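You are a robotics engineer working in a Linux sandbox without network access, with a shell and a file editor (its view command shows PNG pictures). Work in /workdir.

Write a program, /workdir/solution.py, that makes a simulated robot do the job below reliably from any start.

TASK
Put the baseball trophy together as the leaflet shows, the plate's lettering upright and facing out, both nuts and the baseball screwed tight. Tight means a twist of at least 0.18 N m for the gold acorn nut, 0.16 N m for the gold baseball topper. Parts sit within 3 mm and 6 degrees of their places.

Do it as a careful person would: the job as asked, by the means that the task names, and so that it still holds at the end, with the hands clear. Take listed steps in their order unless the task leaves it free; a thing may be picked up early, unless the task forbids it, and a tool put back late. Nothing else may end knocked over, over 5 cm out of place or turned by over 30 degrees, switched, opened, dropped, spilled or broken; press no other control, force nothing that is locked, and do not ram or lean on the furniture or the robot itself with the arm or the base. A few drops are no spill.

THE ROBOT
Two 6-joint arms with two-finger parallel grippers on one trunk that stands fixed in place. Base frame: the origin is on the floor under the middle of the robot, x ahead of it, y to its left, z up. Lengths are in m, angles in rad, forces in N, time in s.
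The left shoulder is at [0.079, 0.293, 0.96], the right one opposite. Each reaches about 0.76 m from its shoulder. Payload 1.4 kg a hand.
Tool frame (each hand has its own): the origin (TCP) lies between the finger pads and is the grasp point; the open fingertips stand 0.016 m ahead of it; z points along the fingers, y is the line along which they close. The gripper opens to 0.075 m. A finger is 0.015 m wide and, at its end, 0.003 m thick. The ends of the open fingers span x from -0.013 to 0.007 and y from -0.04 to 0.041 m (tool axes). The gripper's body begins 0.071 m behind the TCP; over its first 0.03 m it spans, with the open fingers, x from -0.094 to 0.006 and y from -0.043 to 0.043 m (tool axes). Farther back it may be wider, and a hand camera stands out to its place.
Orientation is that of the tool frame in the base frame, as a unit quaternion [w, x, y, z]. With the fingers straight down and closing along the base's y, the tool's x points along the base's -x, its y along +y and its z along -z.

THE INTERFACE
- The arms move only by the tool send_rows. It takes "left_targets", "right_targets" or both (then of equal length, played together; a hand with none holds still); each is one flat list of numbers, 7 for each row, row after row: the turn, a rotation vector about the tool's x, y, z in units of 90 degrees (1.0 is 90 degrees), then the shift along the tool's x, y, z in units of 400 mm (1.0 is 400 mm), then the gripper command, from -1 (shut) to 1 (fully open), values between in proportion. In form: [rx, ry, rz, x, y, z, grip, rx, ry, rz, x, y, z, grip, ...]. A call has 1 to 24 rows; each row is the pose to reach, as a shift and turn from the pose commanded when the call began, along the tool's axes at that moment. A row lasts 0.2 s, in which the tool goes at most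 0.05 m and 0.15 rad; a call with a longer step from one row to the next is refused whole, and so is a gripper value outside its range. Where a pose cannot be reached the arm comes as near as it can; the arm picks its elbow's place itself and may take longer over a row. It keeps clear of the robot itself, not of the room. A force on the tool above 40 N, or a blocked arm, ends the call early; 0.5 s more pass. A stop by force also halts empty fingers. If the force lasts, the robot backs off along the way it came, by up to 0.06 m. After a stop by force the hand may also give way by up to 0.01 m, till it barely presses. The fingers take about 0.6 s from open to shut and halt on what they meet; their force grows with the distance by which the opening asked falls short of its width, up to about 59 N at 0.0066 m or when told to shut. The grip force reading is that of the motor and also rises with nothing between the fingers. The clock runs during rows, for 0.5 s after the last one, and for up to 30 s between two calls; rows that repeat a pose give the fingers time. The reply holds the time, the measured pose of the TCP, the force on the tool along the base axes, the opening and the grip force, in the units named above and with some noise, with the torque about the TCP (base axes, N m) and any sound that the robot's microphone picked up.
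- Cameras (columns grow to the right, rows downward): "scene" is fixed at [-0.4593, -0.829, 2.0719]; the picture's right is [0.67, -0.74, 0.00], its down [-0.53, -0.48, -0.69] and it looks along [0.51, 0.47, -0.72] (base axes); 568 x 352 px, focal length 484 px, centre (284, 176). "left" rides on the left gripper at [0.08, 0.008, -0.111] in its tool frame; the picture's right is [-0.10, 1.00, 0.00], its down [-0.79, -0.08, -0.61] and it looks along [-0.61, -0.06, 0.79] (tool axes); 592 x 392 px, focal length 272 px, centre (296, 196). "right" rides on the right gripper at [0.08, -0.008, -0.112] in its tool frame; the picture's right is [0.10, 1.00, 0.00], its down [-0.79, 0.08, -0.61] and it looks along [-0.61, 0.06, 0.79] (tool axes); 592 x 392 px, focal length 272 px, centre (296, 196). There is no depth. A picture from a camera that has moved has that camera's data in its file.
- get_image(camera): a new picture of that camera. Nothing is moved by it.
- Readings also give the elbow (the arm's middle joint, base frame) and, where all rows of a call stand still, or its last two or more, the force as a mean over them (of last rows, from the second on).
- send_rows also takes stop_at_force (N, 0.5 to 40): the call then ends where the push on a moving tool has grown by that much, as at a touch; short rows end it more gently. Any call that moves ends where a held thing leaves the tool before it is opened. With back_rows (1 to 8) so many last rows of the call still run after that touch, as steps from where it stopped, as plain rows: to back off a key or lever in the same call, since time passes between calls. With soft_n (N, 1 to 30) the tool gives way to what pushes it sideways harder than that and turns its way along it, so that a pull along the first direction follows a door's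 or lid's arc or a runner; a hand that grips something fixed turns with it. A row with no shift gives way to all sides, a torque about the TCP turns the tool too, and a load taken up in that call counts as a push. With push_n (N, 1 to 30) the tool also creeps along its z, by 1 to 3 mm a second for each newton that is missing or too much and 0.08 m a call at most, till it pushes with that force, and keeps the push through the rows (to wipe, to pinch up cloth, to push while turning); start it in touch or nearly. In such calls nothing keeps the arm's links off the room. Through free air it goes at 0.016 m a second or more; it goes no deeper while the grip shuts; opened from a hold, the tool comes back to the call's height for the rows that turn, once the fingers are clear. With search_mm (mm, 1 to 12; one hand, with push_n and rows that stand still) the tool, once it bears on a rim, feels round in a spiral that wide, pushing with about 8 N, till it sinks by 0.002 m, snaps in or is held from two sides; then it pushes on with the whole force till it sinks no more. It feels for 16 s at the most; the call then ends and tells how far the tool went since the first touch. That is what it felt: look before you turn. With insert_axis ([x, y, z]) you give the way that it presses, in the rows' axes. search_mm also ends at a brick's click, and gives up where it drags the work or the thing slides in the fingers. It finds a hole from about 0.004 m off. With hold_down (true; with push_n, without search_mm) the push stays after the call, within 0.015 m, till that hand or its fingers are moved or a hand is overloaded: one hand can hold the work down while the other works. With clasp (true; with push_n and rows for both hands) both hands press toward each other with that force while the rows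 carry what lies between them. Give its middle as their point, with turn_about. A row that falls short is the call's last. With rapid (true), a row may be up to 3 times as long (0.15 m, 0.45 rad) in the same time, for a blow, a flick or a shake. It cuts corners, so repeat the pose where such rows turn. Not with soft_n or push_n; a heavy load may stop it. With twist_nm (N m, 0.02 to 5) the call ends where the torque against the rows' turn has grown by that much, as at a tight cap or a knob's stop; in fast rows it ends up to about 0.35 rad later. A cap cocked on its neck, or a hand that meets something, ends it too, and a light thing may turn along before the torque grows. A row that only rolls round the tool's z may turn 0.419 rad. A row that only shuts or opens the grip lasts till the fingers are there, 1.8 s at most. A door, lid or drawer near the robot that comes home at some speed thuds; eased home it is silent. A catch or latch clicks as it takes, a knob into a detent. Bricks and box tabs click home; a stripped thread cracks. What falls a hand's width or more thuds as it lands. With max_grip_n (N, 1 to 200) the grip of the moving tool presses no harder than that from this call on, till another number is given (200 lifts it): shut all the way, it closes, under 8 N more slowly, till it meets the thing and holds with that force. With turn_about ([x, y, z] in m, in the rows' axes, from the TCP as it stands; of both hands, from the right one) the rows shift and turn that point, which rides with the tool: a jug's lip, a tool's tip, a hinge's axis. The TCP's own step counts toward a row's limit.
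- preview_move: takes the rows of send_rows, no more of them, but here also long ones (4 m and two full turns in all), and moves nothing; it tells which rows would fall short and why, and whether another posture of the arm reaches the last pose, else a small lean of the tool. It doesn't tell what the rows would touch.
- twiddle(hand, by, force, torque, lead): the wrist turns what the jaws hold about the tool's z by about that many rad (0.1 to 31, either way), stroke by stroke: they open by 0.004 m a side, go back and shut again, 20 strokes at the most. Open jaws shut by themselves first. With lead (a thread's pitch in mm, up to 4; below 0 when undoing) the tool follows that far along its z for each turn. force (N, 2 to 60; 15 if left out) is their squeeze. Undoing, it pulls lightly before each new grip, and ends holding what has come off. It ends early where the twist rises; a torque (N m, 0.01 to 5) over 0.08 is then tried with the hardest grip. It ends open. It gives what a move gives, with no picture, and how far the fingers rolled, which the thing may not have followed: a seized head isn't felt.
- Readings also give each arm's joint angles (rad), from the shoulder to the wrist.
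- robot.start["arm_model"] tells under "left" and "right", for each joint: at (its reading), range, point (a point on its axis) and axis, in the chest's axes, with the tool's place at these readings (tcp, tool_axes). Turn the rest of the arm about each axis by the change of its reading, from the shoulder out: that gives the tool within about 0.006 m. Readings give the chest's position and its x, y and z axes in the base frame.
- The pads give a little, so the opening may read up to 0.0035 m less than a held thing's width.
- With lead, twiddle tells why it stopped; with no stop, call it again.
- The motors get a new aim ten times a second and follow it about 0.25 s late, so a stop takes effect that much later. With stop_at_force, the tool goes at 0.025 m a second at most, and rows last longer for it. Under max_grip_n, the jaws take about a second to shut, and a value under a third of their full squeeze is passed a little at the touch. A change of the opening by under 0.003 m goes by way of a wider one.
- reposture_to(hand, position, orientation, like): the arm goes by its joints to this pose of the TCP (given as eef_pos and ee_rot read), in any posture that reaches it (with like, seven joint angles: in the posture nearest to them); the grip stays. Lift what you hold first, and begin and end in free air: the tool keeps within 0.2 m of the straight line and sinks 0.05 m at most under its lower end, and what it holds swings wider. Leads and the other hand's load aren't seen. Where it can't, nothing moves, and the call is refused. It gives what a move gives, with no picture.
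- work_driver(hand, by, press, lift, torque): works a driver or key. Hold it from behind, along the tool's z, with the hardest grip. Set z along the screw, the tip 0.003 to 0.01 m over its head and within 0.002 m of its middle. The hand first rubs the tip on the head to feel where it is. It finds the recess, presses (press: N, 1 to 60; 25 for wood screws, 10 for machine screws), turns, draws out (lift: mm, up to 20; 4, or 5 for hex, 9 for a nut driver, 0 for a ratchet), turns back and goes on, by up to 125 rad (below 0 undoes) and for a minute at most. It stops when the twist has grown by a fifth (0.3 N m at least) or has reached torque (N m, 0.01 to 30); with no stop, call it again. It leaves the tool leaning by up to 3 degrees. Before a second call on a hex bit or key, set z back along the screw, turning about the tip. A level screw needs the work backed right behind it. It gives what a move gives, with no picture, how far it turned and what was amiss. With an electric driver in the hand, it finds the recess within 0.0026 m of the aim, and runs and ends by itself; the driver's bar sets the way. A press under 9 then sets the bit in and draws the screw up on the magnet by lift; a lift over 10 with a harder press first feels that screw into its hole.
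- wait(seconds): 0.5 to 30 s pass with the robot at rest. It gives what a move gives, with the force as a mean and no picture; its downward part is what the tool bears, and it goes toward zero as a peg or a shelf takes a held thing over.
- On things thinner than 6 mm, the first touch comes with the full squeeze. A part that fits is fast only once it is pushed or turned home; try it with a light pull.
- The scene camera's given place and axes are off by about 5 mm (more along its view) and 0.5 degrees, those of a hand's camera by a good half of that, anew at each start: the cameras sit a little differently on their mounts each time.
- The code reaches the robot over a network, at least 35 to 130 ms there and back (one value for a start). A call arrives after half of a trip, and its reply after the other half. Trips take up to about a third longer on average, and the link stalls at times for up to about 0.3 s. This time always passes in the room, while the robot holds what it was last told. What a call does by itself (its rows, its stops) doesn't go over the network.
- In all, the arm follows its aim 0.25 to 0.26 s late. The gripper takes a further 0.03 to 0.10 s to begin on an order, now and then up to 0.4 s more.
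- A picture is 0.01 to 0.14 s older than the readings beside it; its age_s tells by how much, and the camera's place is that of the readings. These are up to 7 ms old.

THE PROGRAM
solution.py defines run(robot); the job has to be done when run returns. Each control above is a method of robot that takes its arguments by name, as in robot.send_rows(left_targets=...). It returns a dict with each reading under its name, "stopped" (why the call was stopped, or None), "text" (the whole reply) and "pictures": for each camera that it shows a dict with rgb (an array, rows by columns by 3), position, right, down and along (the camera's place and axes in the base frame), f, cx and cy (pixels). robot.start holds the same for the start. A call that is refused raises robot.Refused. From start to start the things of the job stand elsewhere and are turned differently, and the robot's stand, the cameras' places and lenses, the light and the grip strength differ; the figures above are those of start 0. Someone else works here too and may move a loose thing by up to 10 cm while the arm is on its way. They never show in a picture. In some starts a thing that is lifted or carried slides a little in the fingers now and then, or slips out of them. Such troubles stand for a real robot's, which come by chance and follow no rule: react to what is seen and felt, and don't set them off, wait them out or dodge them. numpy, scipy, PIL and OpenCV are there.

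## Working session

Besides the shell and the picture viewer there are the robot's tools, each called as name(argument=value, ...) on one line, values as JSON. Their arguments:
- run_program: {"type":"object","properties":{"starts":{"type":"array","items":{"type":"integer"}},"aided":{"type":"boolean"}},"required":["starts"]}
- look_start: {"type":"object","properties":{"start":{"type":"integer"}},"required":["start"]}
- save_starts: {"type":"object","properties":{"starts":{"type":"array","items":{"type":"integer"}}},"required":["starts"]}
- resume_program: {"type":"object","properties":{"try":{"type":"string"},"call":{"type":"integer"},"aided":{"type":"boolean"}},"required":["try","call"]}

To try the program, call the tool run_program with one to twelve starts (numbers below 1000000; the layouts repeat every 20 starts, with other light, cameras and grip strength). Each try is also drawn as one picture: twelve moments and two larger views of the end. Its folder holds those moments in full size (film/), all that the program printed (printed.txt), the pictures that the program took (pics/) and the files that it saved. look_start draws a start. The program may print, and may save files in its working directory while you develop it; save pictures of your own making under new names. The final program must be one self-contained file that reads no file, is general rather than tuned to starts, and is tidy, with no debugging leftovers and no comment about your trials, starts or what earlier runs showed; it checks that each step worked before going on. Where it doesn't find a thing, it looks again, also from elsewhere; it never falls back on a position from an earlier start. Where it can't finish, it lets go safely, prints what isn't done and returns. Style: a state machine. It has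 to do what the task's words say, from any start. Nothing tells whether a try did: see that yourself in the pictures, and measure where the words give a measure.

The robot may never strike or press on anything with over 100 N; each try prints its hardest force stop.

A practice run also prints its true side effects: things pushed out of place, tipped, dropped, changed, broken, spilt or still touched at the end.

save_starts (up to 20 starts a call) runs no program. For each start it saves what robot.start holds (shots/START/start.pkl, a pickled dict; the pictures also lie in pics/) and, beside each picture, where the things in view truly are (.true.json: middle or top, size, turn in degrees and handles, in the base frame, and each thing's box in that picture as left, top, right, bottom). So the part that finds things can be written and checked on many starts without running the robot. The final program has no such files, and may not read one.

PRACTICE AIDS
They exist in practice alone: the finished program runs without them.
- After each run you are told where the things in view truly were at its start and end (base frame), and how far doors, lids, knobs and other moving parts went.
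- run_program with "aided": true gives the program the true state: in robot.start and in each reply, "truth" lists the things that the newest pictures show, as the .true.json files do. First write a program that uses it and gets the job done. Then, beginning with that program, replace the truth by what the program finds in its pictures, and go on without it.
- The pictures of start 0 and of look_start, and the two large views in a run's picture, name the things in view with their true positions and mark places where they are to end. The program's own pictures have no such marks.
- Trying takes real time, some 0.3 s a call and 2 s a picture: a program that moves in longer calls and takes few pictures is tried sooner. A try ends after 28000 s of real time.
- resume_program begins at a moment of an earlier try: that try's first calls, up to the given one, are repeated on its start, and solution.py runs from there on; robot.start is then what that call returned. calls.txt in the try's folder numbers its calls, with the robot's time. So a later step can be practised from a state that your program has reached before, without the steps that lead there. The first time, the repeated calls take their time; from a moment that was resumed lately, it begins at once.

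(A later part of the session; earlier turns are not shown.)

```bash
cd /workdir && cat src/d*.py src/b*.py; cat dev/tiptest.py dev/tracing.py; cat tmp/full.sh tmp/sum.sh tmp/show.sh
```

```text
from c_view import *
# --------------------------------------------------------------- the filter

SLACK = np.array([3.2, 0.8, 0.3, 0.3, 1.0, 0.8]) * MM  # play between motor and link
WOBBLE = np.array([1 * MM] * 3 + [0.2 * DEG] * 3)  # what the arm model leaves over
STANDING = np.array([0.03, 0.03, 0.1 * MM, 0.05 * DEG, 0.05 * DEG, 0.3])


class ArmModel:
    """Where a hand and its camera truly are, given the motors' angles."""

    DOUBT = np.r_[[0.04] * 6, [0.012] * 3, [0.015] * 3, WOBBLE, [0.003] * 3, [0.005] * 3, [0.3] * 9]

    def __init__(self, start, side):
        self.side, self.chain = side, Chain(start, side)
        self.q, self.sense, self.gap = self.chain.at.copy(), np.zeros(6), start[side + '_finger_gap']
        self.given_mount = inv(self.chain.home) @ self.camera_as_read(start['pictures'][side])
        self.mount, self.stand = self.given_mount, frame(self.chain.points[0])
        self.offsets, self.wobble, self.blur = np.zeros(6), np.zeros(6), np.zeros(9)
        self.q_seen, self.slot = self.q, None

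    @staticmethod
    def camera_as_read(picture):
        axes = np.c_[picture['right'], picture['down'], picture['along']]
        return frame(picture['position'], Rotation.from_matrix(axes).as_matrix())

    def pose(self, q=None):
        link = self.q - SLACK * self.sense if q is None else q
        return nudged(self.stand @ frame(-self.chain.points[0]) @ self.chain.forward(link + self.offsets), self.wobble)

    def solve(self, pose):
        """The joint angles that truly bring the tool to a pose, or None."""
        q = self.chain.inverse(frame(self.chain.points[0]) @ inv(self.stand) @ nudged(pose, -self.wobble))
        return None if q is None else q - self.offsets

    def change(self, delta):
        self.offsets = self.offsets + delta[:6]
        self.stand = nudged(self.stand, delta[6:12])
        self.wobble = self.wobble + delta[12:18]
        self.mount = nudged(self.mount, delta[18:24])
        self.blur = self.blur + delta[24:]

    def twists(self, size, camera=False):
        twists, pose = np.zeros((6, size)), self.pose()
        own = [self.chain.twists(self.q + self.offsets), twist_of(np.eye(3), self.stand[:3, 3]),
               twist_of(np.eye(3), pose[:3, 3]), camera * twist_of(pose[:3, :3], (pose @ self.mount)[:3, 3])]
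        twists[:, self.slot[:24]] = np.hstack(own)
        return twists

    def hand(self):
        return [Thing('left finger', frame((0, self.gap / 2, 0)), self),
                Thing('right finger', frame((0, -self.gap / 2, 0)), self), Thing('palm', np.eye(4), self)]


class World:
    """A Kalman filter over the errors of the arms and the poses of the things."""

    def __init__(self, arms):
        self.arms, self.things, self.members, self.cov = arms, [], [], np.zeros((0, 0))
        for arm in arms:
            self.enrol(arm, arm.DOUBT)

    def enrol(self, member, doubt):
        member.slot = len(self.cov) + np.arange(len(doubt))
        self.cov = np.pad(self.cov, (0, len(doubt)))
        self.members.append(member)
        self.loosen(member.slot, doubt)

    def loosen(self, slot, doubt):
        self.cov[slot, slot] += np.square(doubt)

    def doubt(self, member):
        return np.sqrt(self.cov[member.slot, member.slot])

    def jostle(self, thing, shift, turn, sag=0.0):
        """Allows for a held thing having shifted and turned between the fingers, and slid down by sag."""
        askew = turn / 6 if thing.kind in ('plate', 'base') else turn
        lever = np.linalg.inv(twist_of(np.eye(3), thing.local[:3, 3])) * [shift, shift / 3, shift, askew, turn, askew]
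        lever = np.c_[lever, np.r_[thing.parent.pose()[2, :3] * sag, 0, 0, 0]]
        self.cov[np.ix_(thing.slot, thing.slot)] += lever @ lever.T

    def put(self, thing, pose, parent, doubt):
        """Starts a thing afresh at a pose in the world, carried by parent."""
        thing.parent, thing.doubted = parent, False
        thing.local = pose if parent is None else inv(parent.pose()) @ pose
        if thing.slot is None:
            self.enrol(thing, np.zeros(6))
        if thing not in self.things:
            self.things.append(thing)
        self.cov[thing.slot] = self.cov[:, thing.slot] = 0
        self.loosen(thing.slot, doubt)

    def age(self, arm):
        """Forgets as much of the arm's wobble as it has moved since its last picture."""
        keep, slot = 0.97 * np.exp(-(norm(arm.q - arm.q_seen) / 0.6) ** 2), arm.slot[12:18]
        arm.wobble, arm.q_seen = arm.wobble * keep, arm.q
        self.cov[slot] *= keep
        self.cov[:, slot] *= keep
        self.loosen(slot, WOBBLE * np.sqrt(1 - keep ** 2))

    def linearise(self, arm, view, things, edges):
        """How far each edge point moves along its normal with each state."""
        size = len(self.cov)
        camera, jacobian = arm.twists(size, True), np.zeros((len(edges['pixel']), size))
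        for i in np.unique(edges['thing']):
            own = edges['thing'] == i
            points, n = apply(things[i].pose(), edges['point'][own]), edges['normal'][own]
            seen = apply(inv(view.pose), points)
            pull = np.c_[n, -(n * seen[:, :2]).sum(1) / seen[:, 2]] * view.focal / seen[:, 2:] @ view.pose[:3, :3].T
            jacobian[own] = np.c_[pull, np.cross(points, pull)] @ (things[i].twists(size) - camera)
        jacobian[np.arange(len(jacobian)), arm.slot[24:][edges['colour']]] = 1
        return jacobian

    def spread(self, arm, view, things, edges):
        jacobian = self.linearise(arm, view, things, edges)
        return np.sqrt(((jacobian @ self.cov) * jacobian).sum(1))

    def solve(self, arm, view, things, edges, moved, scatter):
        """One robust step of the update; moved sums up the steps so far."""
        jacobian = self.linearise(arm, view, things, edges)
        miss = ((edges['pixel'] - edges['found']) * edges['normal']).sum(1) + arm.blur[edges['colour']]
        # Neighbouring points err alike, so a long outline counts for less per point.
        trust = 1 / (0.4 + np.bincount(edges['number'])[edges['number']] / 100)
        # So do the pictures of a held part, which all show it from one side.
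        trust *= np.where([thing.parent is arm and thing.kind in ROUND for thing in things], 0.3, 1)[edges['thing']]
        step = np.zeros(len(moved))
        for widen in (6, 3, 1.5, 1, 1):
            weight = trust / (1 + ((miss + jacobian @ step) / (scatter * widen)) ** 2) / max(1, scatter) ** 2
            gain = np.eye(len(moved)) + self.cov @ (jacobian.T * weight @ jacobian)
            step = -np.linalg.solve(gain, self.cov @ (jacobian.T @ (weight * miss)) + moved)
        self.shift(step)
        moved += step
        view.pose = arm.pose() @ arm.mount
        edges['miss'] = miss + jacobian @ step
        return gain

    def shift(self, step):
        for member in self.members:
            member.change(step[member.slot])

    def rough_fit(self, arm, view, things, moved):
        """Brings a camera that is still far off within a few pixels."""
        edges = view.outline(things)
        edges = rows_of(edges, np.array([things[i].parent is not arm for i in edges['thing']], bool))
        if len(edges['pixel']) < 30:
            return False
        reach = min(48, 3 * np.percentile(self.spread(arm, view, things, edges), 20))
        if reach < 7:
            return True
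        tries = []
        for roll in np.linspace(-1, 1, 9) * reach / 400:
            turned = (edges['pixel'] - view.centre) @ rot([0, 0, roll])[:2, :2] + view.centre
            shift, score = view.best_shift(dict(edges, pixel=turned), reach, 2 + (reach > 20))
            tries.append((score, turned + shift))
        score, edges['found'] = max(tries, key=lambda one: one[0])
        if score > 0.25:
            self.solve(arm, view, things, edges, moved, 4)
        return score > 0.25

    def fit(self, arm, view, things, fitted, rough=False):
        """Fits the things to a picture; returns the share of each outline that was found."""
        view.pose, moved = arm.pose() @ arm.mount, np.zeros(len(self.cov))
        if rough and not self.rough_fit(arm, view, things, moved):
            return {}
        for reach in (5, 4, 3, 2, 2):
            edges = view.outline(things)
            shifts, keep = np.zeros_like(edges['pixel']), np.zeros(len(edges['pixel']), bool)
            expected = np.bincount(edges['thing'], minlength=len(things))
            spread = self.spread(arm, view, things, edges)
            for i in np.flatnonzero(expected >= 10):
                own = edges['thing'] == i
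                search = np.clip(3 * spread[own].max(), 5, 16) if reach > 3 else 1
                shifts[own], score = view.best_shift(rows_of(edges, own), search)
                keep[own] = score > 0.3 and things[i] in fitted
            edges = view.measure(rows_of(edges, keep), reach, shifts[keep] * (reach > 3))
            if len(edges['pixel']) < 10:
                self.shift(-moved)
                view.pose, found = arm.pose() @ arm.mount, np.zeros(len(things))
                break
            gain = self.solve(arm, view, things, edges, moved, 1.5 if reach > 3 else 0.6)
        else:
            self.cov = np.linalg.solve(gain, self.cov)
            self.cov = (self.cov + self.cov.T) / 2
            close = abs(edges['miss']) < np.maximum(1, 0.7 * MM * view.focal / edges['depth'])
            found = np.bincount(edges['thing'][close], minlength=len(things))
        view.edges, view.things = edges, things
        return {thing: found[i] / expected[i] for i, thing in enumerate(things)
                if expected[i] >= 20 and thing in fitted}
from a_geometry import *
# ------------------------------------------------------------------ shapes

TABLE, GOLD, RED, STONE, DARK, WOOD, STEEL, BLACK, GLEAM = range(9)  # gleam is gold in front of the dark holder


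class Piece:
    """A convex piece of one colour; traced tells if its outline is measured."""

    def __init__(self, corners, colour, traced=True, coarse=None):
        self.corners, self.colour, self.traced = np.array(corners, float) * MM, colour, traced
        hull = ConvexHull(self.corners if coarse is None else np.array(coarse) * MM)
        self.planes = np.unique(np.round(hull.equations, 6), axis=0)
        self.middle = (self.corners.min(0) + self.corners.max(0)) / 2
        self.radius = norm(self.corners - self.middle).max()
        self.faces = hull.points[hull.simplices]

    def skin(self):
        """Points spread over the surface."""
        steps = int(self.radius / 0.0025) + 2
        weights = [(a, b, steps - a - b) for a in range(steps + 1) for b in range(steps + 1 - a)]
        points = (np.array(weights) / steps @ self.faces).reshape(-1, 3)
        return points[np.unique(np.round(points / 0.005), axis=0, return_index=True)[1]]


def box(xs, ys, zs, colour, traced=True):
    return Piece(list(itertools.product(xs, ys, zs)), colour, traced)


def lathe(profile, colour, at=(0, 0), traced=True):
    def corners(count):
        return [(at[0] + r * np.cos(a), at[1] + r * np.sin(a), z)
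                for r, z in profile for a in np.arange(count) * 2 * np.pi / count]
    return Piece(corners(48), colour, traced, corners(16))


def both(half):
    return -half, half


def finger(side):
    tip = [(x, y, 14.5) for x in (6.1, -4.7) for y in (0, 2.7)]
    knee = [(6.1, 0, -10.2), (6.1, 7.1, -10.2), (-28.1, 0, -10.2), (-28.1, 2.7, -10.2)]
    root = [(x, y, -54) for x in (7, -72) for y in (0, 25)]
    palm = [(x, y, z) for x in (7, -95) for y in (0, 25) for z in (-48, -64)]
    return [Piece([(x, side * y, z) for x, y, z in corners], BLACK, traced)
            for corners, traced in ((tip + knee, True), (knee + root, False), (palm, False))]


SHAPES = {
    'base': [box(both(95), both(42), (0, 24), STONE), box(both(41), (-38.3, -22.3), (24, 34), DARK)]
    + [lathe([(3, 24), (3, 149.5), (2, 150.5)], STEEL, (x, 9.5)) for x in both(62)],
    'block': [box(both(45), both(22), (0, 12.7), WOOD)],
    'plate': [box(both(35), both(1.5), (39.5, 40), GOLD), box((-35, -34.5), both(1.5), (0, 40), GOLD),
              box((34.5, 35), both(1.5), (0, 40), GOLD), box(both(34.5), both(1.5), (0, 39.5), BLACK, traced=False)],
    'ring': [lathe([(21, 0), (21, 7.5), (16.5, 15.6)], GOLD)],
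    'column': [lathe([(14.8, 0), (14.8, 85)], RED)],
    'slab': [box(both(85), both(26), (0, 12), STONE), lathe([(3, 12), (3, 26)], STEEL, traced=False)],
    'nut': [lathe([(13.2, 0), (13.2, 16), (9, 21)], GOLD), lathe([(9, 21), (9.5, 26), (0.5, 40.5)], GOLD)],
    'topper': [lathe([(19.6, 0), (19.6, 9.6), (7.4, 24)], GOLD), lathe([(7.4, 24), (7.4, 36)], GOLD, traced=False),
               lathe([(27 * np.sin(a), 59.7 - 27 * np.cos(a)) for a in np.linspace(0.2, 3.05, 15)], GOLD)],
    'left finger': finger(1),
    'right finger': finger(-1),
    'palm': [box((-95, 7), both(45), (-88, -62), BLACK, False), box((-95, -14), both(30), (-200, -88), BLACK, False)],
    'camera': [box((70, 108), both(24), (-140, -102), BLACK, False),
               box((0, 75), both(14), (-128, -115), BLACK, False)],
    'wrist': [box((-100, 0), both(30), both(30), BLACK, False)],
}
ROUND = ('ring', 'column', 'nut', 'topper')
THREADS = {'nut': 6 * MM, 'topper': 4 * MM}  # how far each runs down its thread, by a millimetre a turn
COUNTS = {'base': 1, 'block': 1, 'slab': 1, 'column': 2, 'topper': 1, 'ring': 2, 'nut': 2}

# Where each kind is held: the place on it, how far ahead of the TCP, and its width there.
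Hold = namedtuple('Hold', 'place depth width')
HOLDS = {
    'base': Hold((0, -30.3, 30.3), 11, 16),
    'plate': Hold((0, 0, 29), 9, 3),
    'ring': Hold((0, 0, 5.5), 11.5, 42),
    'column': Hold((0, 0, 58), 3, 30),
    'slab': Hold((0, 0, 17.5), 11, 6),
    'nut': Hold((0, 0, 9.5), 10, 26),
    'topper': Hold((0, 0, 59.7), 0, 54),
    'rake': Hold((-73, 0, 7.5), 11, 52),  # the slab, held by its end
}


class Thing:
    """Something with a shape and a pose in its parent (None, an arm or a thing)."""

    def __init__(self, kind, pose=None, parent=None):
        self.kind, self.pieces, self.local, self.parent = kind, SHAPES[kind], pose, parent
        self.slot, self.doubted, self.hold = None, False, kind

    def pose(self):
        return self.local if self.parent is None else self.parent.pose() @ self.local

    def place(self):
        return self.pose()[:3, 3]

    def change(self, delta):
        self.local = nudged(self.local, delta)

    def twists(self, size):
        """How the world pose moves with each state of the filter."""
        twists = np.zeros((6, size)) if self.parent is None else self.parent.twists(size)
        if self.slot is not None:
            axes = np.eye(3) if self.parent is None else self.parent.pose()[:3, :3]
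            own = twist_of(axes, self.place())
            if self.kind in ROUND:
                own[:, 3:] -= np.outer(own[:, 3:] @ self.local[:3, 2], self.local[:3, 2])
            twists[:, self.slot] = own
        return twists
from tracing import *
import contextlib
def tilt(bot):
    return [(t['tilt'],t['centre']) for t in bot.truth if t['name']=='lettered plate']
def tiptest(bot,job,sides):
    instrument(bot); out=sys.stdout
    with open('trace2.txt','w') as f, contextlib.redirect_stdout(f):
        for side in sides:
            seat=job.seat(PLATE); plate=job.mounted[PLATE]; job.troubles.clear()
            print('== tipping',side)
            try:
                plan=nudging(job.arms,seat,-side,job.room(plate))
                job.nudge(plan.arm,plan.tool,frame(side*0.0065*seat[:3,1])@plan.goal)
            except Trouble as e: print('tipping failed',e,file=out)
            print('tipped to',side,'at',bot.n,'true',tilt(bot),end=' ',file=out)
            job.state=job.inspect
            while job.state:
                name=job.state.__name__; print('==',bot.n,name); job.advance()
                if name in('straighten','inspect','confirm'): print(name[:4],bot.n,job.tipped(),[t[0] for t in tilt(bot)],end='; ',file=out)
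            print(file=out)
from harness import *
from j_job import *
def mm(d): return '%s %s'%(np.round(d[:3]*1000,1),np.round(d[3:]/DEG,1))
def instrument(bot,moves=True,looks=True):
    def patch(cls,name,after):
        f=getattr(cls,name); f=getattr(f,'orig',f)
        def g(s,*a,**k):
            r=f(s,*a,**k); after(s,r,*a); return r
        g.orig=f; setattr(cls,name,g)
    def moved(tag):
        def after(arm,r,*a):
            print(bot.n,tag,arm.side[0],'err',mm(between(arm.pose(arm.goal),arm.pose())),'trim',np.round(arm.trim*1000).astype(int),'F',np.round(bot.last[arm.side+'_force']))
        return after
    if moves:
        patch(Arm,'follow',moved('follow')); patch(Arm,'settle',moved('settle'))
        patch(Arm,'grip',lambda arm,r,*a:print(bot.n,'grip gap %.1f'%(arm.gap*1000),bot.last[arm.side+'_gripper_force']))
    if looks:
        patch(Hands,'swing',lambda J,r,arm,place,roll:print('   swing %.2f M %.2f'%(roll,r)))
        patch(Hands,'over_seat',lambda J,r,T,step:print('   over',T.kind,np.round(r*1000,1),'lean %.1f'%(lean(T.pose())/DEG)))
        patch(Sight,'look',lambda W,r,arm:print(bot.n,'look',arm.side[0],' '.join('%s%.2f'%(t.kind[:2],x) for t,x in W.shares.items()),'| held '+mm(np.r_[arm.held.local[:3,3],rotvec(arm.held.pose())]) if arm.held else ''))
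    def overlay(W,r,arm):
        im=draw(np.clip(W.view.image,0,255).astype(np.uint8),W.view,W.things+arm.hand(),sc=2)
        Image.fromarray(im).save('ov_%d.jpg'%bot.n,quality=90)
    if isinstance(bot,Play):
        f=Sight.look
        def g(W,arm):
            r=f(W,arm); overlay(W,r,arm); return r
        g.orig=getattr(f,'orig',f); Sight.look=g
def drive(bot,job,until=None,moves=True):
    """Runs the state machine with checkpoints; the trace goes to trace.txt."""
    import contextlib
    instrument(bot,moves)
    with open('trace.txt','w') as f, contextlib.redirect_stdout(f):
        try:
            while job.state is not None:
                name=job.state.__name__
                if not isinstance(bot,Play): checkpoint(bot,job); bot.save()
                if until and until(job): break
                T,p=job.thing,job.plan
                print('==',bot.n,name,*((T.kind,p.arm.side,np.round(T.place()[:2],3),'tilt',round(np.degrees(np.arccos(min(1,-p.tool[2,2])))),job.then.__name__,np.round(np.reshape(p.goal,(-1,4,4))[-1,:2,3],2)) if name=='fetch' else ()),flush=True)
                job.advance()
        except Exception: traceback.print_exc(file=f)
    print(''.join(open('trace.txt').readlines()[-2:])[-300:])
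#!/bin/bash
cat > /workdir/solution.py <<F
import sys; sys.path.insert(0,'/workdir/dev')
from tracing import *
def body(bot):
    drive(bot,Job(bot))
run=wrap_run(body)
F
#!/bin/bash
# sum.sh RUNPREFIX : the states and troubles of each try, in short
for r in /workdir/runs/$1*; do
  echo -n "$(basename $r): "
  awk '/^== /{ if($3=="fetch"){ printf "%s%s%s ", ($(NF-2)=="mount"||$(NF-3)=="mount"?toupper(substr($4,1,2)):substr($4,1,2)), substr($5,1,1), "" } else if($3=="search"||$3=="stow"||$3=="give_up"){printf "<%s@%s> ", $3,$2}; n=$2 } /^Trouble/{printf "\n    !!%s:%s\n    ", n, substr($0,9)} /^Not |^Traceback|Error/{print}' $r/trace.txt; echo
done
show () { awk -v a=$2 -v b=$3 '{n=($1=="=="?$2:($1=="!"?$2:$1)); if(n+0>0) c=n+0; if(c>=a&&c<=b) print}' /workdir/runs/${R:-031}_start$1/trace.txt | cut -c1-${W:-130}; }
```

```bash
cd /workdir && cat tmp/t50.py; cat tmp/t48.py; cat dev/harness.py; ls runs | tail -20; cat tmp/ed.py tmp/ld.py
```

```text
# looks in which the base is expected but none of base, slab, plate shows well; and the true turn of the trophy while screwing
import glob,re,sys,pickle,collections,numpy as np
for p in sys.argv[1:]:
  for d in sorted(glob.glob('/workdir/runs/%s_*'%p)):
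    out=[]; st=''; n=0; slab_on=False; plate_on=False; T=[]
    for l in open(d+'/trace.txt'):
        if l.startswith('=='):
            w=l.split(); st=w[2]+(w[3][:2] if w[2]=='fetch' else '')
            if w[2]=='fetch': kind=w[3]
            if w[2]=='release' and kind=='slab': slab_on=True
            if w[2]=='release' and kind=='plate': plate_on=True
            if w[2]=='tighten': T.append(int(w[1]))
        if ' look ' in l and ' ba' in l:
            s=dict((k,float(v)) for k,v in re.findall(r'(ba|sl|pl)(\d\.\d\d)',l)); n+=1
            if not slab_on: s.pop('sl',0)
            if not plate_on: s.pop('pl',0)
            if max(s.values())<0.3: out.append('%s%s:%.2f'%(l.split()[0],st[:7].replace('fetch','f').replace('tighten','T').replace('mount','M'),max(s.values())))
    L=pickle.load(open(d+'/log.pkl','rb')); y=[]
    for k in T+[len(L)-1]:
        y.append(next((t['yaw'] for e in L[k:] for t in e[2].get('truth',[]) if 'slab' in t['name']),np.nan))
    print(d[-11:],n,'turn',np.diff(y),' '.join(out)[:170])
# plans the push on the plate for the finished trophies of earlier runs
from ld import *
import time
for r in sorted(glob.glob('/workdir/runs/038_*')+glob.glob('/workdir/runs/042_*')):
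    J=load(os.path.basename(r))
    if PLATE not in J.mounted: continue
    seat=J.seat(PLATE); out=[]
    for side in (-1,1):
        t=time.time(); room=J.room(J.mounted[PLATE]); p=nudging(J.arms,seat,side,room)
        if p:
            z=(inv(seat)@p.goal); gap=min(room.clearance(bodies(p.arm,p.arm.solve(T),0)) for T in (p.goal,p.tool))
            out.append('%s c%.1f z%s x%s along %.0f gap%.0f %.1fs'%(p.arm.side[0],p.cost,np.round(z[:3,2],1),np.round(z[:3,0],1),z[0,3]*1000,gap*1000,time.time()-t))
        else: out.append('NONE %.1fs'%(time.time()-t))
    print(r[-11:],np.round(seat[:2,3],2),round(heading(seat)/DEG),' | '.join(out),flush=True)
from rec import *
import traceback, time, io, os, glob
import b_shapes
def truth_of(bot,kind,near):
    c=[t for t in bot.truth if KIND.get(t['name'])==kind]
    return min(c,key=lambda t:np.linalg.norm(np.array(t['centre'])-near)) if c else None
def wrap_run(body):
    def run(robot):
        bot=Rec(robot)
        try: body(bot)
        except Exception: traceback.print_exc(file=sys.stdout)
        finally: bot.save()
    return run
def checkpoint(bot,obj):
    class P(pickle.Pickler):
        def persistent_id(s,o):
            if o is bot: return 'bot'
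            if o is bot.Refused: return 'none'
            if type(o).__name__=='View': return 'none'
            if type(o) is list:
                for k,v in b_shapes.SHAPES.items():
                    if o is v: return k
    with open('ck_%d.pkl'%bot.n,'wb') as f: P(f).dump(obj)
def restore(bot,run,n):
    class U(pickle.Unpickler):
        def persistent_load(s,k): return bot if k=='bot' else None if k=='none' else b_shapes.SHAPES[k]
    bot.n0=n
    job=U(open('/workdir/runs/%s/ck_%d.pkl'%(run,n),'rb')).load()
    upgrade(job.world)
    for T in job.world.members: T.__dict__.setdefault("hold",getattr(T,"kind",None))
    job.mishaps=b_shapes.Trouble,bot.Refused; job.active=job.active or job.arms[0]
    for arm in job.arms:
        for k,v in dict(idle=[0.05],shunned=[],parked=n>0 and arm is not job.active).items(): arm.__dict__.setdefault(k,v)
    return job
def upgrade(W):
    import numpy as np
    if not hasattr(W,'votes'):
        W.votes=np.where(W.bare,1.,-1.); W.unseen=np.ones(W.votes.shape)
    for arm in W.arms:
        if len(arm.blur)==8:
            arm.blur=np.r_[arm.blur,0]; arm.slot=np.r_[arm.slot,len(W.cov)]; W.cov=np.pad(W.cov,(0,1)); W.cov[-1,-1]=0.09
042_start73
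042_start74
042_start77
042_start97
043_start100
043_start101
043_start102
043_start103
043_start104
043_start105
043_start106
043_start107
043_start108
043_start109
043_start110
043_start111
045_start107
046_start107
047_start105
047_start107
def sub(path,old,new,count=1):
    path='/workdir/src/'+next(f for f in sorted(__import__('os').listdir('/workdir/src')) if f.startswith(path+'_') and f.endswith('.py'))
    s=open(path).read(); assert old in s,(path,old); open(path,'w').write(s.replace(old,new,count))
import sys,os,glob; sys.path.insert(0,'/workdir/dev')
from tracing import *
def full(prefix): return os.path.basename(min(glob.glob('/workdir/runs/%s*'%prefix),key=len))
def load(prefix,n=None):
    run=full(prefix)
    if n is None: n=max(int(f.split('_')[-1][:-4]) for f in glob.glob('/workdir/runs/%s/ck_*.pkl'%run))
    bot=Play(run); return restore(bot,run,n)
def states(prefix,lo=0,hi=10**9):
    """Yields (bot, job) at each checkpoint of a run, the bot set to replay from there."""
    run=full(prefix)
    ns=sorted(int(f.split('_')[-1][:-4]) for f in glob.glob('/workdir/runs/%s/ck_*.pkl'%run)); bot=Play(run)
    for n,nxt in zip(ns,ns[1:]+[10**9]):
        if nxt>lo and n<=hi:
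            job=restore(bot,run,n); bot.n0=ns[0]; bot.k=n-ns[0]; bot.stop=min(nxt,hi); yield bot,job
def replay(bot,job):
    import contextlib
    with contextlib.redirect_stdout(open(os.devnull,'w')):
        try:
            while job.state: job.advance()
        except (End,Trouble) as e: return e
def centre(T):
    p=apply(T.pose(),CORNERS[T.kind]); return (p.min(0)+p.max(0))/2
def report(prefix,n=None):
    job=load(prefix,n); run=full(prefix); bot=Play(run); seen={}
    first=min(int(f.split('_')[-1][:-4]) for f in glob.glob('/workdir/runs/%s/ck_*.pkl'%run))
    for T in job.world.things:
        print(T.kind,np.round(centre(T),3),'yaw %.0f lean %.0f'%(heading(T.pose())/DEG,lean(T.pose())/DEG),getattr(T.parent,'kind',getattr(T.parent,'side','')),'doubted'*bool(T.doubted))
    return job
```

```bash
cd /workdir && cat src/c*.py src/a*.py
```

```text
from b_shapes import *
# ---------------------------------------------------------------- pictures

# Hues as log(red / green) and log(blue / green), less those of the table.
HUES = np.array([[0, 0], [0.42, -1.1], [1.7, 0.1], [0.17, 0.1], [0.17, 0.1], [0.3, -0.17]] + [[0.17, 0.1]] * 3)
TINTS = np.exp(np.insert(HUES, 1, 0, axis=1))
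TINTS /= norm(TINTS)[:, None]

# How well a kind of thing in a pose covers a patch of colour, and if enough of it is in plain view.
Match = namedtuple('Match', 'score plain kind pose yaw')


def ramp(value, low, high):
    return np.clip((value - low) / (high - low), 0, 1)


def rows_of(table, chosen):
    return {key: column[chosen] for key, column in table.items()}


class View:
    """One picture, with a map for each colour and the pose of its camera."""

    def __init__(self, picture):
        self.pose, self.focal = np.eye(4), picture['f']
        self.centre = np.array([picture['cx'], picture['cy']]) - 0.5
        image = picture['rgb'].astype(np.float32)
        self.size = np.array(image.shape[1::-1])
        logs = np.log(cv2.GaussianBlur(image, (0, 0), 0.8) + 6)
        a, b, light = logs[..., 0] - logs[..., 1], logs[..., 2] - logs[..., 1], logs[..., 1]
        table = (a + b < -0.12) & (a < 0) & (b > -0.45) & (light > 3.7)
        if table.sum() < 500:
            raise Trouble('the camera does not see the table')
        for _ in range(3):
            a0, b0 = np.median(a[table]), np.median(b[table])
            table = (np.hypot(a - a0, b - b0) < 0.06) & (light > 3.7)
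        self.image = (image / np.exp([a0, 0, b0])).astype(np.float32)
        a, b, light = a - a0, b - b0, np.exp(light - np.median(light[table]))
        red = ramp(a, 0.55, 0.8) * ramp(b, -0.55, -0.35)
        gold = ramp(-b, 0.25, 0.5) * (1 - red)
        wood = ramp(a, 0.15, 0.25) * ramp(-b, 0, 0.08) * (1 - gold) * (1 - red)
        green = (1 - ramp(0.85 * a + 0.5 * b, 0.06, 0.13)) * (1 - gold) * ramp(light, 0.15, 0.3)
        grey = np.clip(1 - red - gold - wood - green, 0, 1)
        dark = (1 - ramp(light, 0.45, 0.65)) * (1 - red) * (1 - gold)
        self.maps = np.stack([green, gold, red, grey * ramp(light, 0.25, 0.45), dark, wood, grey, dark, gold])
        # What may lie just inside and just outside the outline of a piece of each colour.
        self.inner, lit = self.maps.copy(), ramp(light, 0.15, 0.3)
        self.inner[RED] = np.maximum(red, ramp(a, 0.2, 0.35) * ramp(b, -0.25, -0.12))
        self.inner[[STONE, STEEL]] *= 1 - ramp(a, 0.33, 0.43)
        self.beside = np.stack([1 - green, (1 - gold) * lit, (1 - self.inner[RED]) * lit, green,
                                1 - dark, green, green, 1 - dark, dark])
        # Grey things can be told only where the table is behind them.
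        solid = cv2.morphologyEx(table.astype(np.uint8), cv2.MORPH_OPEN, np.ones((7, 7)))
        if solid.any():
            cv2.fillConvexPoly(solid, cv2.convexHull(cv2.findNonZero(solid)), 1)
        self.over_table = solid > 0

    def project(self, points):
        seen = apply(inv(self.pose), points)
        depth = seen[..., 2]
        return self.focal * seen[..., :2] / np.maximum(depth, 1e-3)[..., None] + self.centre, depth

    def rays(self, pixels):
        return np.c_[(pixels - self.centre) / self.focal, np.ones(len(pixels))] @ self.pose[:3, :3].T

    def ground(self, pixel, height):
        ray = self.rays(np.array([pixel]))[0]
        return self.pose[:3, 3] + ray * (height - self.pose[2, 3]) / min(ray[2], -1e-3)

    def within(self, pixels, border=3):
        return ((pixels > border) & (pixels < self.size - 1 - border)).all(-1)

    def cells(self, pixels):
        return tuple(np.moveaxis(np.clip(np.rint(pixels), 0, self.size - 1).astype(int), -1, 0)[::-1])

    def read(self, maps, colour, pixels):
        return maps[(colour, *self.cells(pixels))]

    def cast(self, things, pixels):
        """The depth, the number and the colour of the piece that each pixel shows."""
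        rays = self.rays(pixels)
        depth, number, colour = np.full(len(rays), np.inf), np.full(len(rays), -1), np.full(len(rays), TABLE)
        lengths = (rays * rays).sum(1)
        for i, thing in enumerate(things):
            back = inv(thing.pose())
            eye, local = apply(back, self.pose[:3, 3]), rays @ back[:3, :3].T
            for j, piece in enumerate(thing.pieces):
                way = piece.middle - eye
                near = np.flatnonzero(way @ way - (local @ way) ** 2 / lengths < piece.radius ** 2)
                slope = local[near] @ piece.planes[:, :3].T + 1e-12
                steps = -(piece.planes[:, :3] @ eye + piece.planes[:, 3]) / slope
                enter = np.where(slope < 0, steps, -np.inf).max(1)
                hit = (enter < np.where(slope > 0, steps, np.inf).min(1)) & (enter > 0) & (enter < depth[near])
                depth[near[hit]], number[near[hit]], colour[near[hit]] = enter[hit], 10 * i + j, piece.colour
        return depth, number, colour

    def contour(self, piece, pose):
        """Points along a piece's outline: pixels, normals, depths and places on the piece."""
        pixels, depth = self.project(apply(pose, piece.corners))
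        if depth.min() < 0.03:
            return np.zeros((0, 8))
        a = cv2.convexHull(pixels.astype(np.float32), returnPoints=False)[:, 0]
        b = np.roll(a, -1)
        sides = pixels[b] - pixels[a]
        lengths = norm(sides) + 1e-9
        ends = np.r_[0, np.cumsum(lengths)]
        spacing = min(3, ends[-1] / 24)
        along = np.arange(spacing / 2, ends[-1], spacing)
        k = np.searchsorted(ends, along) - 1
        a, b, share = a[k], b[k], ((along - ends[k]) / lengths[k])[:, None]
        pixels = pixels[a] + share * sides[k]
        share = share * depth[a, None] / (share * depth[a, None] + (1 - share) * depth[b, None])
        places = np.c_[depth, piece.corners]
        return np.c_[pixels, sides[k, ::-1] * [1, -1] / lengths[k, None], places[a] + share * (places[b] - places[a])]

    def outline(self, things):
        """The stretches of outline that should show against another colour."""
        found = [np.zeros((0, 10))]
        for i, thing in enumerate(things):
            pose = thing.pose()
            for j, piece in enumerate(thing.pieces):
                if piece.traced:
                    points = self.contour(piece, pose)
                    found.append(np.c_[points, np.tile([10 * i + j, piece.colour], (len(points), 1))])
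        found = np.vstack(found)
        found = found[self.within(found[:, :2])]
        numbers, colours = found[:, 8:].astype(int).T
        edges = dict(pixel=found[:, :2], normal=found[:, 2:4], depth=found[:, 4], point=found[:, 5:8],
                     number=numbers, thing=numbers // 10, colour=colours)
        u, n, inside = edges['pixel'], edges['normal'], edges['colour']
        t = n[:, ::-1] * [-1, 1]
        probes = np.vstack([u - 0.7 * n, u - 2 * n + t, u + n, u + 2.5 * n + t, u + 2.5 * n - t])
        depth, number, colour = (column.reshape(5, -1) for column in self.cast(things, probes))
        clear = (number[0] == edges['number']) & (colour[1] == inside) & (depth[3] > edges['depth'] - 0.01)
        clear &= (colour[2] != inside) & (colour[2] == colour[3]) & (colour[3] == colour[4]) & (colour[2] < BLACK)
        clear &= (colour[2] == TABLE) & self.over_table[self.cells(u + 4 * n)] | ~np.isin(inside, (STONE, STEEL, WOOD))
        edges['colour'] = inside = np.where((inside == GOLD) & (colour[2] == DARK), GLEAM, inside)
        # Nothing can be told against the floor or in deep shadow, and from close by a rod's thread frays its outline.
        clear &= (inside != STEEL) | (edges['depth'] > 0.09)
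        clear &= self.read(self.inner, inside, u + 4 * n) + self.read(self.beside, inside, u + 4 * n) > 0.5
        return rows_of(edges, clear & ((colour[2] != DARK) | (inside == GLEAM)))

    def agreement(self, edges, pixels, inward=1.5, outward=2.5):
        """How well an outline, with its points at these pixels, parts its colour from another."""
        n, colour = edges['normal'], edges['colour']
        inside = self.read(self.inner, colour, pixels - inward * n)
        return (inside * self.read(self.beside, colour, pixels + outward * n)).mean(-1)

    def best_shift(self, edges, reach, step=1):
        """The shift in pixels at which an outline agrees most with the picture."""
        edges = rows_of(edges, slice(None, None, len(edges['pixel']) // 150 + 1))
        grid = np.arange(-int(reach / step), int(reach / step) + 1) * step
        shifts = np.stack(np.meshgrid(grid, grid), -1).reshape(-1, 1, 2)
        score = self.agreement(edges, edges['pixel'] + shifts)
        best = (score - 0.03 * norm(shifts[:, 0]) / reach).argmax()
        return shifts[best, 0], score[best]

    def measure(self, edges, reach, shift=0):
        """Finds each edge point along its normal, to a fraction of a pixel."""
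        steps = np.arange(-reach - 3, reach + 3.01, 0.5)
        u, n, colour = edges['pixel'] + shift, edges['normal'], edges['colour']
        if not len(u):
            return dict(edges, found=u)
        lines = u[:, None] + steps[:, None] * n[:, None]
        t = (n[:, ::-1] * [-1, 1])[:, None]
        profile = sum(cv2.remap(self.image, (lines + k * t).astype(np.float32), None, cv2.INTER_LINEAR,
                                borderMode=cv2.BORDER_REPLICATE) for k in (-1, 0, 1)) / 3
        inner, outer = (self.read(maps, colour[:, None], lines) for maps in (self.inner, self.beside))
        likely = np.maximum(inner[:, :-12], inner[:, 2:-10]) * np.maximum(outer[:, 12:], outer[:, 10:-2])
        # The edge is where the background's share rises most, however the piece is shaded.
        tint, behind = TINTS[colour], np.where(np.isin(colour, (GOLD, RED))[:, None], TINTS[STONE], TINTS[TABLE])
        mix = behind - (behind * tint).sum(1)[:, None] * tint
        mix[np.isin(colour, (DARK, BLACK))], mix[colour == GLEAM] = 1, (-1, -0.7, 0.5)
        signal = (profile * (mix / norm(mix)[:, None])[:, None]).sum(2)
        slope = np.lib.stride_tricks.sliding_window_view(signal, 9, axis=1) @ [-.3, -.7, -1, -.7, 0, .7, 1, .7, .3]
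        slope, rows = slope[:, 2:-2], np.arange(len(u))
        k = (slope * (likely + 0.05))[:, 1:-1].argmax(1) + 1
        for _ in range(2):
            k = k + (slope[rows, k + 1] > slope[rows, k]) - (slope[rows, k - 1] > slope[rows, k]) * 1
            k = np.clip(k, 1, slope.shape[1] - 2)
        before, peak, after = slope[rows, k - 1], slope[rows, k], slope[rows, k + 1]
        offset = steps[6 + k] + 0.25 * (after - before) / np.maximum(2 * peak - before - after, 1e-6)
        good = (peak >= np.maximum(before, after)) & (likely[rows, k] > 0.4) & (peak > 6)
        return rows_of(dict(edges, found=u + offset[:, None] * n), good)

    def mask(self, pieces, pose, mask=None):
        mask = np.zeros(self.size[::-1], np.uint8) if mask is None else mask
        for piece in pieces:
            pixels, depth = self.project(apply(pose, piece.corners))
            pixels = pixels[depth > 0.005]
            if len(pixels) > 2:
                cv2.fillConvexPoly(mask, cv2.convexHull(np.rint(pixels * 8).astype(np.int32)), 1, shift=3)
        return mask

    def cover(self, things):
        """The pixels that these things take up, with a small border."""
        mask = np.zeros(self.size[::-1], np.uint8)
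        for thing in things:
            self.mask(thing.pieces, thing.pose(), mask)
        return cv2.dilate(mask, np.ones((5, 5))) > 0

    def blobs(self, colour, free, known):
        """The patches of one colour that lie on the table and are not accounted for."""
        patches = ((self.maps[STEEL if colour == STONE else colour] > 0.5) & free).astype(np.uint8)
        patches = cv2.morphologyEx(patches, cv2.MORPH_CLOSE, np.ones((3, 3)))
        patches = cv2.morphologyEx(patches, cv2.MORPH_OPEN, np.ones((7, 7) if colour == STONE else (3, 3)))
        count, labels, stats, _ = cv2.connectedComponentsWithStats(patches)
        for label in np.flatnonzero(stats[1:, cv2.CC_STAT_AREA] > 50) + 1:
            blob = (labels == label).astype(np.uint8)
            rim = (cv2.dilate(blob, np.ones((11, 11))) > cv2.dilate(blob, np.ones((5, 5)))) & ~known
            if rim.any() and self.maps[TABLE][rim].mean() > (0.65 if colour == STONE else 0.55):
                yield blob

    def match(self, blob, free, kind, rest):
        """The pose in which a kind of thing, resting so, covers a blob best."""
        pieces = [piece for piece in SHAPES[kind] if piece.colour != STEEL]
        height = TOP + apply(rest, pieces[0].middle)[2]
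        free = free.astype(np.uint8)

        def middle(mask):
            moments = cv2.moments(mask, True)
            return self.ground(np.array([moments['m10'], moments['m01']]) / max(moments['m00'], 1), height)

        def attempt(yaw):
            pose = frame((*target[:2], TOP)) @ spin(yaw) @ rest
            for _ in range(2):
                pose = frame(np.clip(target - middle(self.mask(pieces, pose) & free), -0.05, 0.05)) @ pose
            whole = self.mask(pieces, pose)
            shared, shown = cv2.countNonZero(whole & blob), cv2.countNonZero(whole & free)
            plain = shown > 0.6 * whole.sum() and self.within(self.project(apply(pose, pieces[0].corners))[0], -3).all()
            return Match(shared / (shown + cv2.countNonZero(blob) - shared), plain, kind, pose, yaw)

        target = middle(blob)
        if not (0.15 < target[0] < 1 and abs(target[1]) < 0.9 and norm(target - self.pose[:3, 3]) < 0.8):
            return Match(0, False, kind, None, 0)
        if kind in ROUND and abs(rest[2, 2]) > 0.99:
            return attempt(0)
        best = max(map(attempt, np.arange(0, 360, 20) * DEG), key=lambda one: one.score)
        for step in np.array([10, 5, 2.5]) * DEG:
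            best = max([best, attempt(best.yaw - step), attempt(best.yaw + step)], key=lambda one: one.score)
        return best

    def share(self, colour, piece, pose):
        """How much of a piece's place in the picture has a colour."""
        inside = self.mask([piece], pose) > 0
        return self.maps[colour][inside].mean() if inside.any() else 0.0

    def presence(self, thing, things):
        """How much of what should show of a thing has its colour."""
        pixels = np.argwhere(self.mask(thing.pieces, thing.pose()))[:, ::-1]
        pixels = pixels[::len(pixels) // 400 + 1]
        _, number, colour = self.cast(things, pixels)
        own = (number // 10 == things.index(thing)) & (colour == thing.pieces[0].colour)
        return self.read(self.inner, colour[own], pixels[own]).mean() if own.sum() > 30 else 0.0
"""Puts the baseball trophy together.

A Kalman filter fits the outlines of the parts to the pictures of the hand
cameras.  It tracks where the parts are, how a part sits in the fingers and how
far the arms truly are from their readings.  A state machine (class Job) draws
the base near enough to be worked on from straight above, rakes in with the slab
what is out of reach, and mounts the parts in the leaflet's order.

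Shapes are given in mm, all else in m and rad.
"""
import copy
import itertools
from collections import Counter, namedtuple
from contextlib import suppress

import cv2
import numpy as np
from scipy.spatial import ConvexHull, cKDTree
from scipy.spatial.transform import Rotation

MM = 0.001
DEG = np.pi / 180
TOP = 0.72  # height given to the table top; the filter shifts the arms to suit
CHANCE = np.random.default_rng(0)


class Trouble(Exception):
    """A step did not work as planned."""


class Resisted(Trouble):
    """A turn was stopped by the torque against it."""


# ---------------------------------------------------------------- geometry

def rot(vector):
    return cv2.Rodrigues(np.asarray(vector, float))[0]


def rotvec(matrix):
    return Rotation.from_matrix(matrix[:3, :3]).as_rotvec()


def frame(place=(0, 0, 0), axes=None):
    pose = np.eye(4)
    pose[:3, 3] = place
    if axes is not None:
        pose[:3, :3] = axes
    return pose


def spin(angle):
    return frame(axes=rot([0, 0, angle]))


def inv(pose):
    return frame(-pose[:3, 3] @ pose[:3, :3], pose[:3, :3].T)


def apply(pose, points):
    return np.asarray(points) @ pose[:3, :3].T + pose[:3, 3]


def nudged(pose, change):
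    """The pose shifted and turned about its own origin, in its parent's axes."""
    return frame(pose[:3, 3] + change[:3], rot(change[3:]) @ pose[:3, :3])


def between(a, b):
    """The change that nudges pose a to pose b."""
    return np.r_[b[:3, 3] - a[:3, 3], rotvec(b[:3, :3] @ a[:3, :3].T)]


def raised(pose, height):
    return frame((0, 0, height)) @ pose


def heading(pose):
    return np.arctan2(pose[1, 0], pose[0, 0])


def lean(pose):
    return np.arccos(np.clip(pose[2, 2], -1, 1))


def wrap(angle):
    return (angle + np.pi) % (2 * np.pi) - np.pi


def norm(vector):
    return np.linalg.norm(vector, axis=-1)


def twist_of(axes, origin):
    """Maps a shift and a turn about origin, in these axes, to a world twist."""
    return np.block([[axes, np.cross(origin, axes.T).T], [np.zeros((3, 3)), axes]])


def pointing(yaw, tilt=0.0, roll=0.0):
    """A tool that points down, leans by tilt toward yaw and is rolled."""
    return frame(axes=rot([0, 0, yaw]) @ rot([0, -tilt, 0]) @ rot([0, 0, roll]) @ np.diag([-1.0, 1, -1]))


class Chain:
    """The kinematics of one arm as its motors read them."""

    JOINTS = [0, 1, 3, 4, 5, 6]

    def __init__(self, start, side):
        model = start['arm_model'][side]
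        chest = frame(start['chest position'], np.array(start['chest axes']).T)
        self.at, self.range, points, axes = (
            np.array(model[key])[self.JOINTS] for key in ('at', 'range', 'point', 'axis'))
        self.points = apply(chest, points)
        self.axes = axes / norm(axes)[:, None] @ chest[:3, :3].T
        self.home = frame(apply(chest, model['tcp']),
                          Rotation.from_matrix(chest[:3, :3] @ np.array(model['tool_axes']).T).as_matrix())
        self.shoulder = self.points[0, :2]
        wrist = self.points[5] + self.axes[5] * ((self.points[4] - self.points[5]) @ self.axes[5])
        self.wrist = apply(inv(self.home), wrist)
        self.bearing = np.arctan2(-self.axes[1, 0], self.axes[1, 1])
        flat = [self.in_plane(p - self.points[0], self.bearing) for p in (*self.points[1:4], wrist)]
        self.root, self.links = flat[0], np.diff(flat)
        self.wrist_at = self.wrist_angles(self.home, self.bearing)
        fingers = self.home[:3, 2]
        self.senses = np.sign([self.axes[0, 2], 1, 1, 1,
                               self.axes[1] @ np.cross(self.axes[4], fingers), self.axes[5] @ fingers])

    @staticmethod
    def in_plane(vector, bearing):
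        return complex(vector[0] * np.cos(bearing) + vector[1] * np.sin(bearing), vector[2])

    @staticmethod
    def wrist_angles(pose, bearing):
        axes = rot([0, 0, -bearing]) @ pose[:3, :3]
        x, y, z = axes[:, 2]
        return np.array([np.arctan2(-x, -z), np.arccos(np.clip(-y, -1, 1)), np.arctan2(axes[1, 0], axes[1, 1])])

    def forward(self, q, twists=None):
        pose = np.eye(4)
        for i, (axis, point) in enumerate(zip(self.axes, self.points)):
            if twists is not None:
                along = pose[:3, :3] @ axis
                twists[:, i] = np.r_[np.cross(apply(pose, point), along), along]
            turn = rot(axis * (q[i] - self.at[i]))
            pose = pose @ frame(point - turn @ point, turn)
        return pose @ self.home

    def twists(self, q):
        twists = np.zeros((6, 6))
        self.forward(q, twists)
        return twists

    def inverse(self, pose):
        """The joint angles for a pose, elbow up, or None where it is too far."""
        wrist = apply(pose, self.wrist) - self.points[0]
        bearing = np.arctan2(wrist[1], wrist[0])
        pitch, swing, roll = wrap(self.wrist_angles(pose, bearing) - self.wrist_at)
        upper, fore, last = self.links
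        span = self.in_plane(wrist, bearing) - last * np.exp(-1j * pitch) - self.root
        cosine = (abs(upper) ** 2 + abs(span) ** 2 - abs(fore) ** 2) / (2 * abs(upper) * abs(span))
        if abs(cosine) >= 1:
            return None
        elbow = span / abs(span) * abs(upper) * np.exp(1j * np.arccos(cosine))
        first, second = -np.angle(elbow / upper), -np.angle((span - elbow) / fore)
        q = self.at + self.senses * [bearing - self.bearing, first, second - first, pitch - second, swing, roll]
        middle = self.range.mean(1)
        return middle + wrap(q - middle)

    def margin(self, q):
        """How far the joints are from their stops, in rad."""
        return -1.0 if q is None else min((q - self.range[:, 0]).min(), (self.range[:, 1] - q).min())
```

```bash
cd /workdir && grep -n '^==\|Trouble' runs/047_start105/trace.txt | tail -30; source tmp/show.sh; W=150 R=047 show 105 0 100000 | grep -n 'look' | tail -70
```

```text
486:== 433 fetch nut right [0.58 0.04] tilt 40 ferry [ 0.46 -0.24]
496:== 444 ferry
504:== 452 choose
505:== 452 fetch nut right [ 0.46 -0.24] tilt 0 mount [ 0.34 -0.16]
516:== 462 mount
537:== 487 release
540:== 489 confirm
543:== 490 tighten
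562:Trouble: the nut is not where it should be
563:== 502 recover
566:== 504 search
568:== 505 choose
569:== 505 confirm
602:Trouble: the nut is not in its place
603:== 531 recover
605:== 532 search
635:Trouble: the nut is not to be seen
636:== 570 recover
638:== 571 search
661:Trouble: the nut is not to be seen
662:== 595 recover
664:== 596 search
688:Trouble: the nut is not to be seen
689:== 621 recover
691:== 622 search
714:Trouble: the nut is not to be seen
715:== 646 recover
717:== 647 search
739:Trouble: the nut is not to be seen
740:== 670 give_up
547:493 look r ba0.00 nu0.92 nu0.53 sl0.25 bl0.93 ri0.00 
550:495 look r ba0.00 nu0.89 nu0.69 sl0.29 ri0.95 bl0.93 ri0.00 
561:502 look r ba0.00 nu0.85 nu0.00 sl0.35 ri0.95 bl0.89 ri0.00 
567:505 look r ba0.00 nu0.97 nu0.00 sl0.27 bl0.94 ri0.00 
570:506 look r ba0.00 nu0.97 nu0.00 sl0.27 bl0.96 ri0.00 
573:509 look r ba0.00 nu0.00 sl0.00 
576:511 look r ba0.00 nu1.00 to0.95 nu0.00 sl0.00 ri0.00 
579:513 look r ba0.00 nu0.97 to1.00 nu0.00 sl0.00 bl0.48 ri0.00 
582:515 look r ba0.32 nu0.80 nu0.00 sl0.24 
585:518 look r ba0.00 co0.00 nu0.97 to0.96 nu0.00 sl0.00 bl0.92 ri0.00 
588:520 look r ba0.37 to0.97 nu0.00 sl0.00 bl0.93 ri0.70 co0.00 nu0.00 co0.00 ri0.00 pl0.00 
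591:523 look r ba0.81 nu0.84 nu0.00 sl0.96 
594:525 look r nu0.00 sl0.95 
597:528 look r ba0.75 to0.96 nu0.00 sl0.92 bl0.92 ri0.57 
600:531 look r ba0.95 nu0.94 to0.98 nu0.00 sl0.96 ri0.91 bl0.93 pl0.00 ri0.92 
606:533 look r ba1.00 nu0.97 to1.00 sl0.99 ri0.86 bl1.00 pl0.00 ri0.92 
608:535 look r ba0.44 nu0.93 bl0.95 
611:540 look l ba0.86 bl0.65 
614:544 look r ba0.42 to0.82 bl0.78 
617:548 look l to1.00 bl0.71 
620:552 look r  
623:556 look l ba0.90 nu1.00 to0.98 co1.00 bl0.71 
626:560 look r  
628:562 look r  
631:566 look l ba0.95 nu0.97 co1.00 bl0.80 
634:570 look r  
639:572 look r  
641:574 look r ba0.96 co0.82 nu0.98 sl0.95 co0.48 ri0.86 bl1.00 pl0.00 ri0.75 
643:577 look r ba0.18 co0.61 ri0.76 
645:579 look r ba0.86 co0.69 nu0.97 to0.98 sl0.93 ri0.81 
647:581 look r ba0.67 nu0.91 to1.00 co0.87 bl0.96 
649:583 look r ba1.00 sl1.00 
651:585 look r ba0.71 nu0.92 sl0.88 bl0.94 
653:587 look r ba0.46 nu0.98 to0.96 sl0.50 co0.93 ri0.97 bl0.95 
656:591 look l ba0.91 to0.98 
658:593 look l ba0.91 co1.00 nu0.90 to1.00 co1.00 bl0.67 
660:595 look l to1.00 
665:597 look l to1.00 bl0.67 
667:599 look l ba0.93 to1.00 co0.96 bl0.68 
669:601 look l ba0.71 nu0.94 sl0.95 
671:603 look l ba0.88 nu1.00 sl0.84 co0.63 ri0.95 
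673:605 look l ba0.46 nu0.93 sl0.94 co0.72 ri0.97 pl0.00 
675:607 look l ba0.93 nu1.00 to1.00 sl0.60 co0.90 bl0.90 
678:611 look r nu0.92 to1.00 sl1.00 bl0.69 
680:613 look r ba0.12 to0.94 bl0.88 
683:617 look l ba0.83 co1.00 nu1.00 sl0.73 co0.85 ri0.97 
685:619 look l ba0.91 to0.97 bl0.74 
687:621 look l ba0.87 nu0.96 to1.00 co1.00 bl0.70 
692:623 look l ba0.87 nu0.96 to1.00 co1.00 bl0.70 
694:625 look l ba0.52 nu0.97 sl0.88 co0.86 ri0.92 
696:627 look l ba0.92 co1.00 nu0.93 to1.00 co1.00 bl0.69 
698:629 look l ba0.66 nu0.97 sl0.62 co0.92 ri0.88 
701:633 look r ba0.43 co0.96 nu0.96 to0.97 sl1.00 bl0.67 
703:635 look r ba0.45 
705:637 look r ba0.72 co0.93 nu0.92 sl1.00 
707:639 look r ba0.93 co0.88 nu0.97 to1.00 sl0.83 co0.95 ri1.00 pl0.00 ri0.80 
709:641 look r ba0.55 sl0.91 ri0.76 
711:643 look r ba0.21 co0.62 to0.91 bl0.86 ri0.92 
713:646 look r  
718:648 look r  
720:651 look r ba0.72 co0.79 to1.00 sl0.90 ri0.83 
722:653 look r ba0.78 co0.88 to1.00 sl0.90 ri0.76 
724:656 look r  
726:658 look r  
728:660 look r nu0.81 to1.00 sl1.00 bl1.00 
730:662 look r ba0.61 co0.79 to0.92 sl0.88 ri0.76 
732:664 look r ba0.48 nu0.91 sl0.23 co0.74 ri0.97 bl0.94 
734:666 look r ba0.97 nu1.00 to1.00 sl1.00 bl0.98 
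736:668 look r ba0.95 nu0.97 to0.96 sl0.94 
738:670 look r sl0.98 
```

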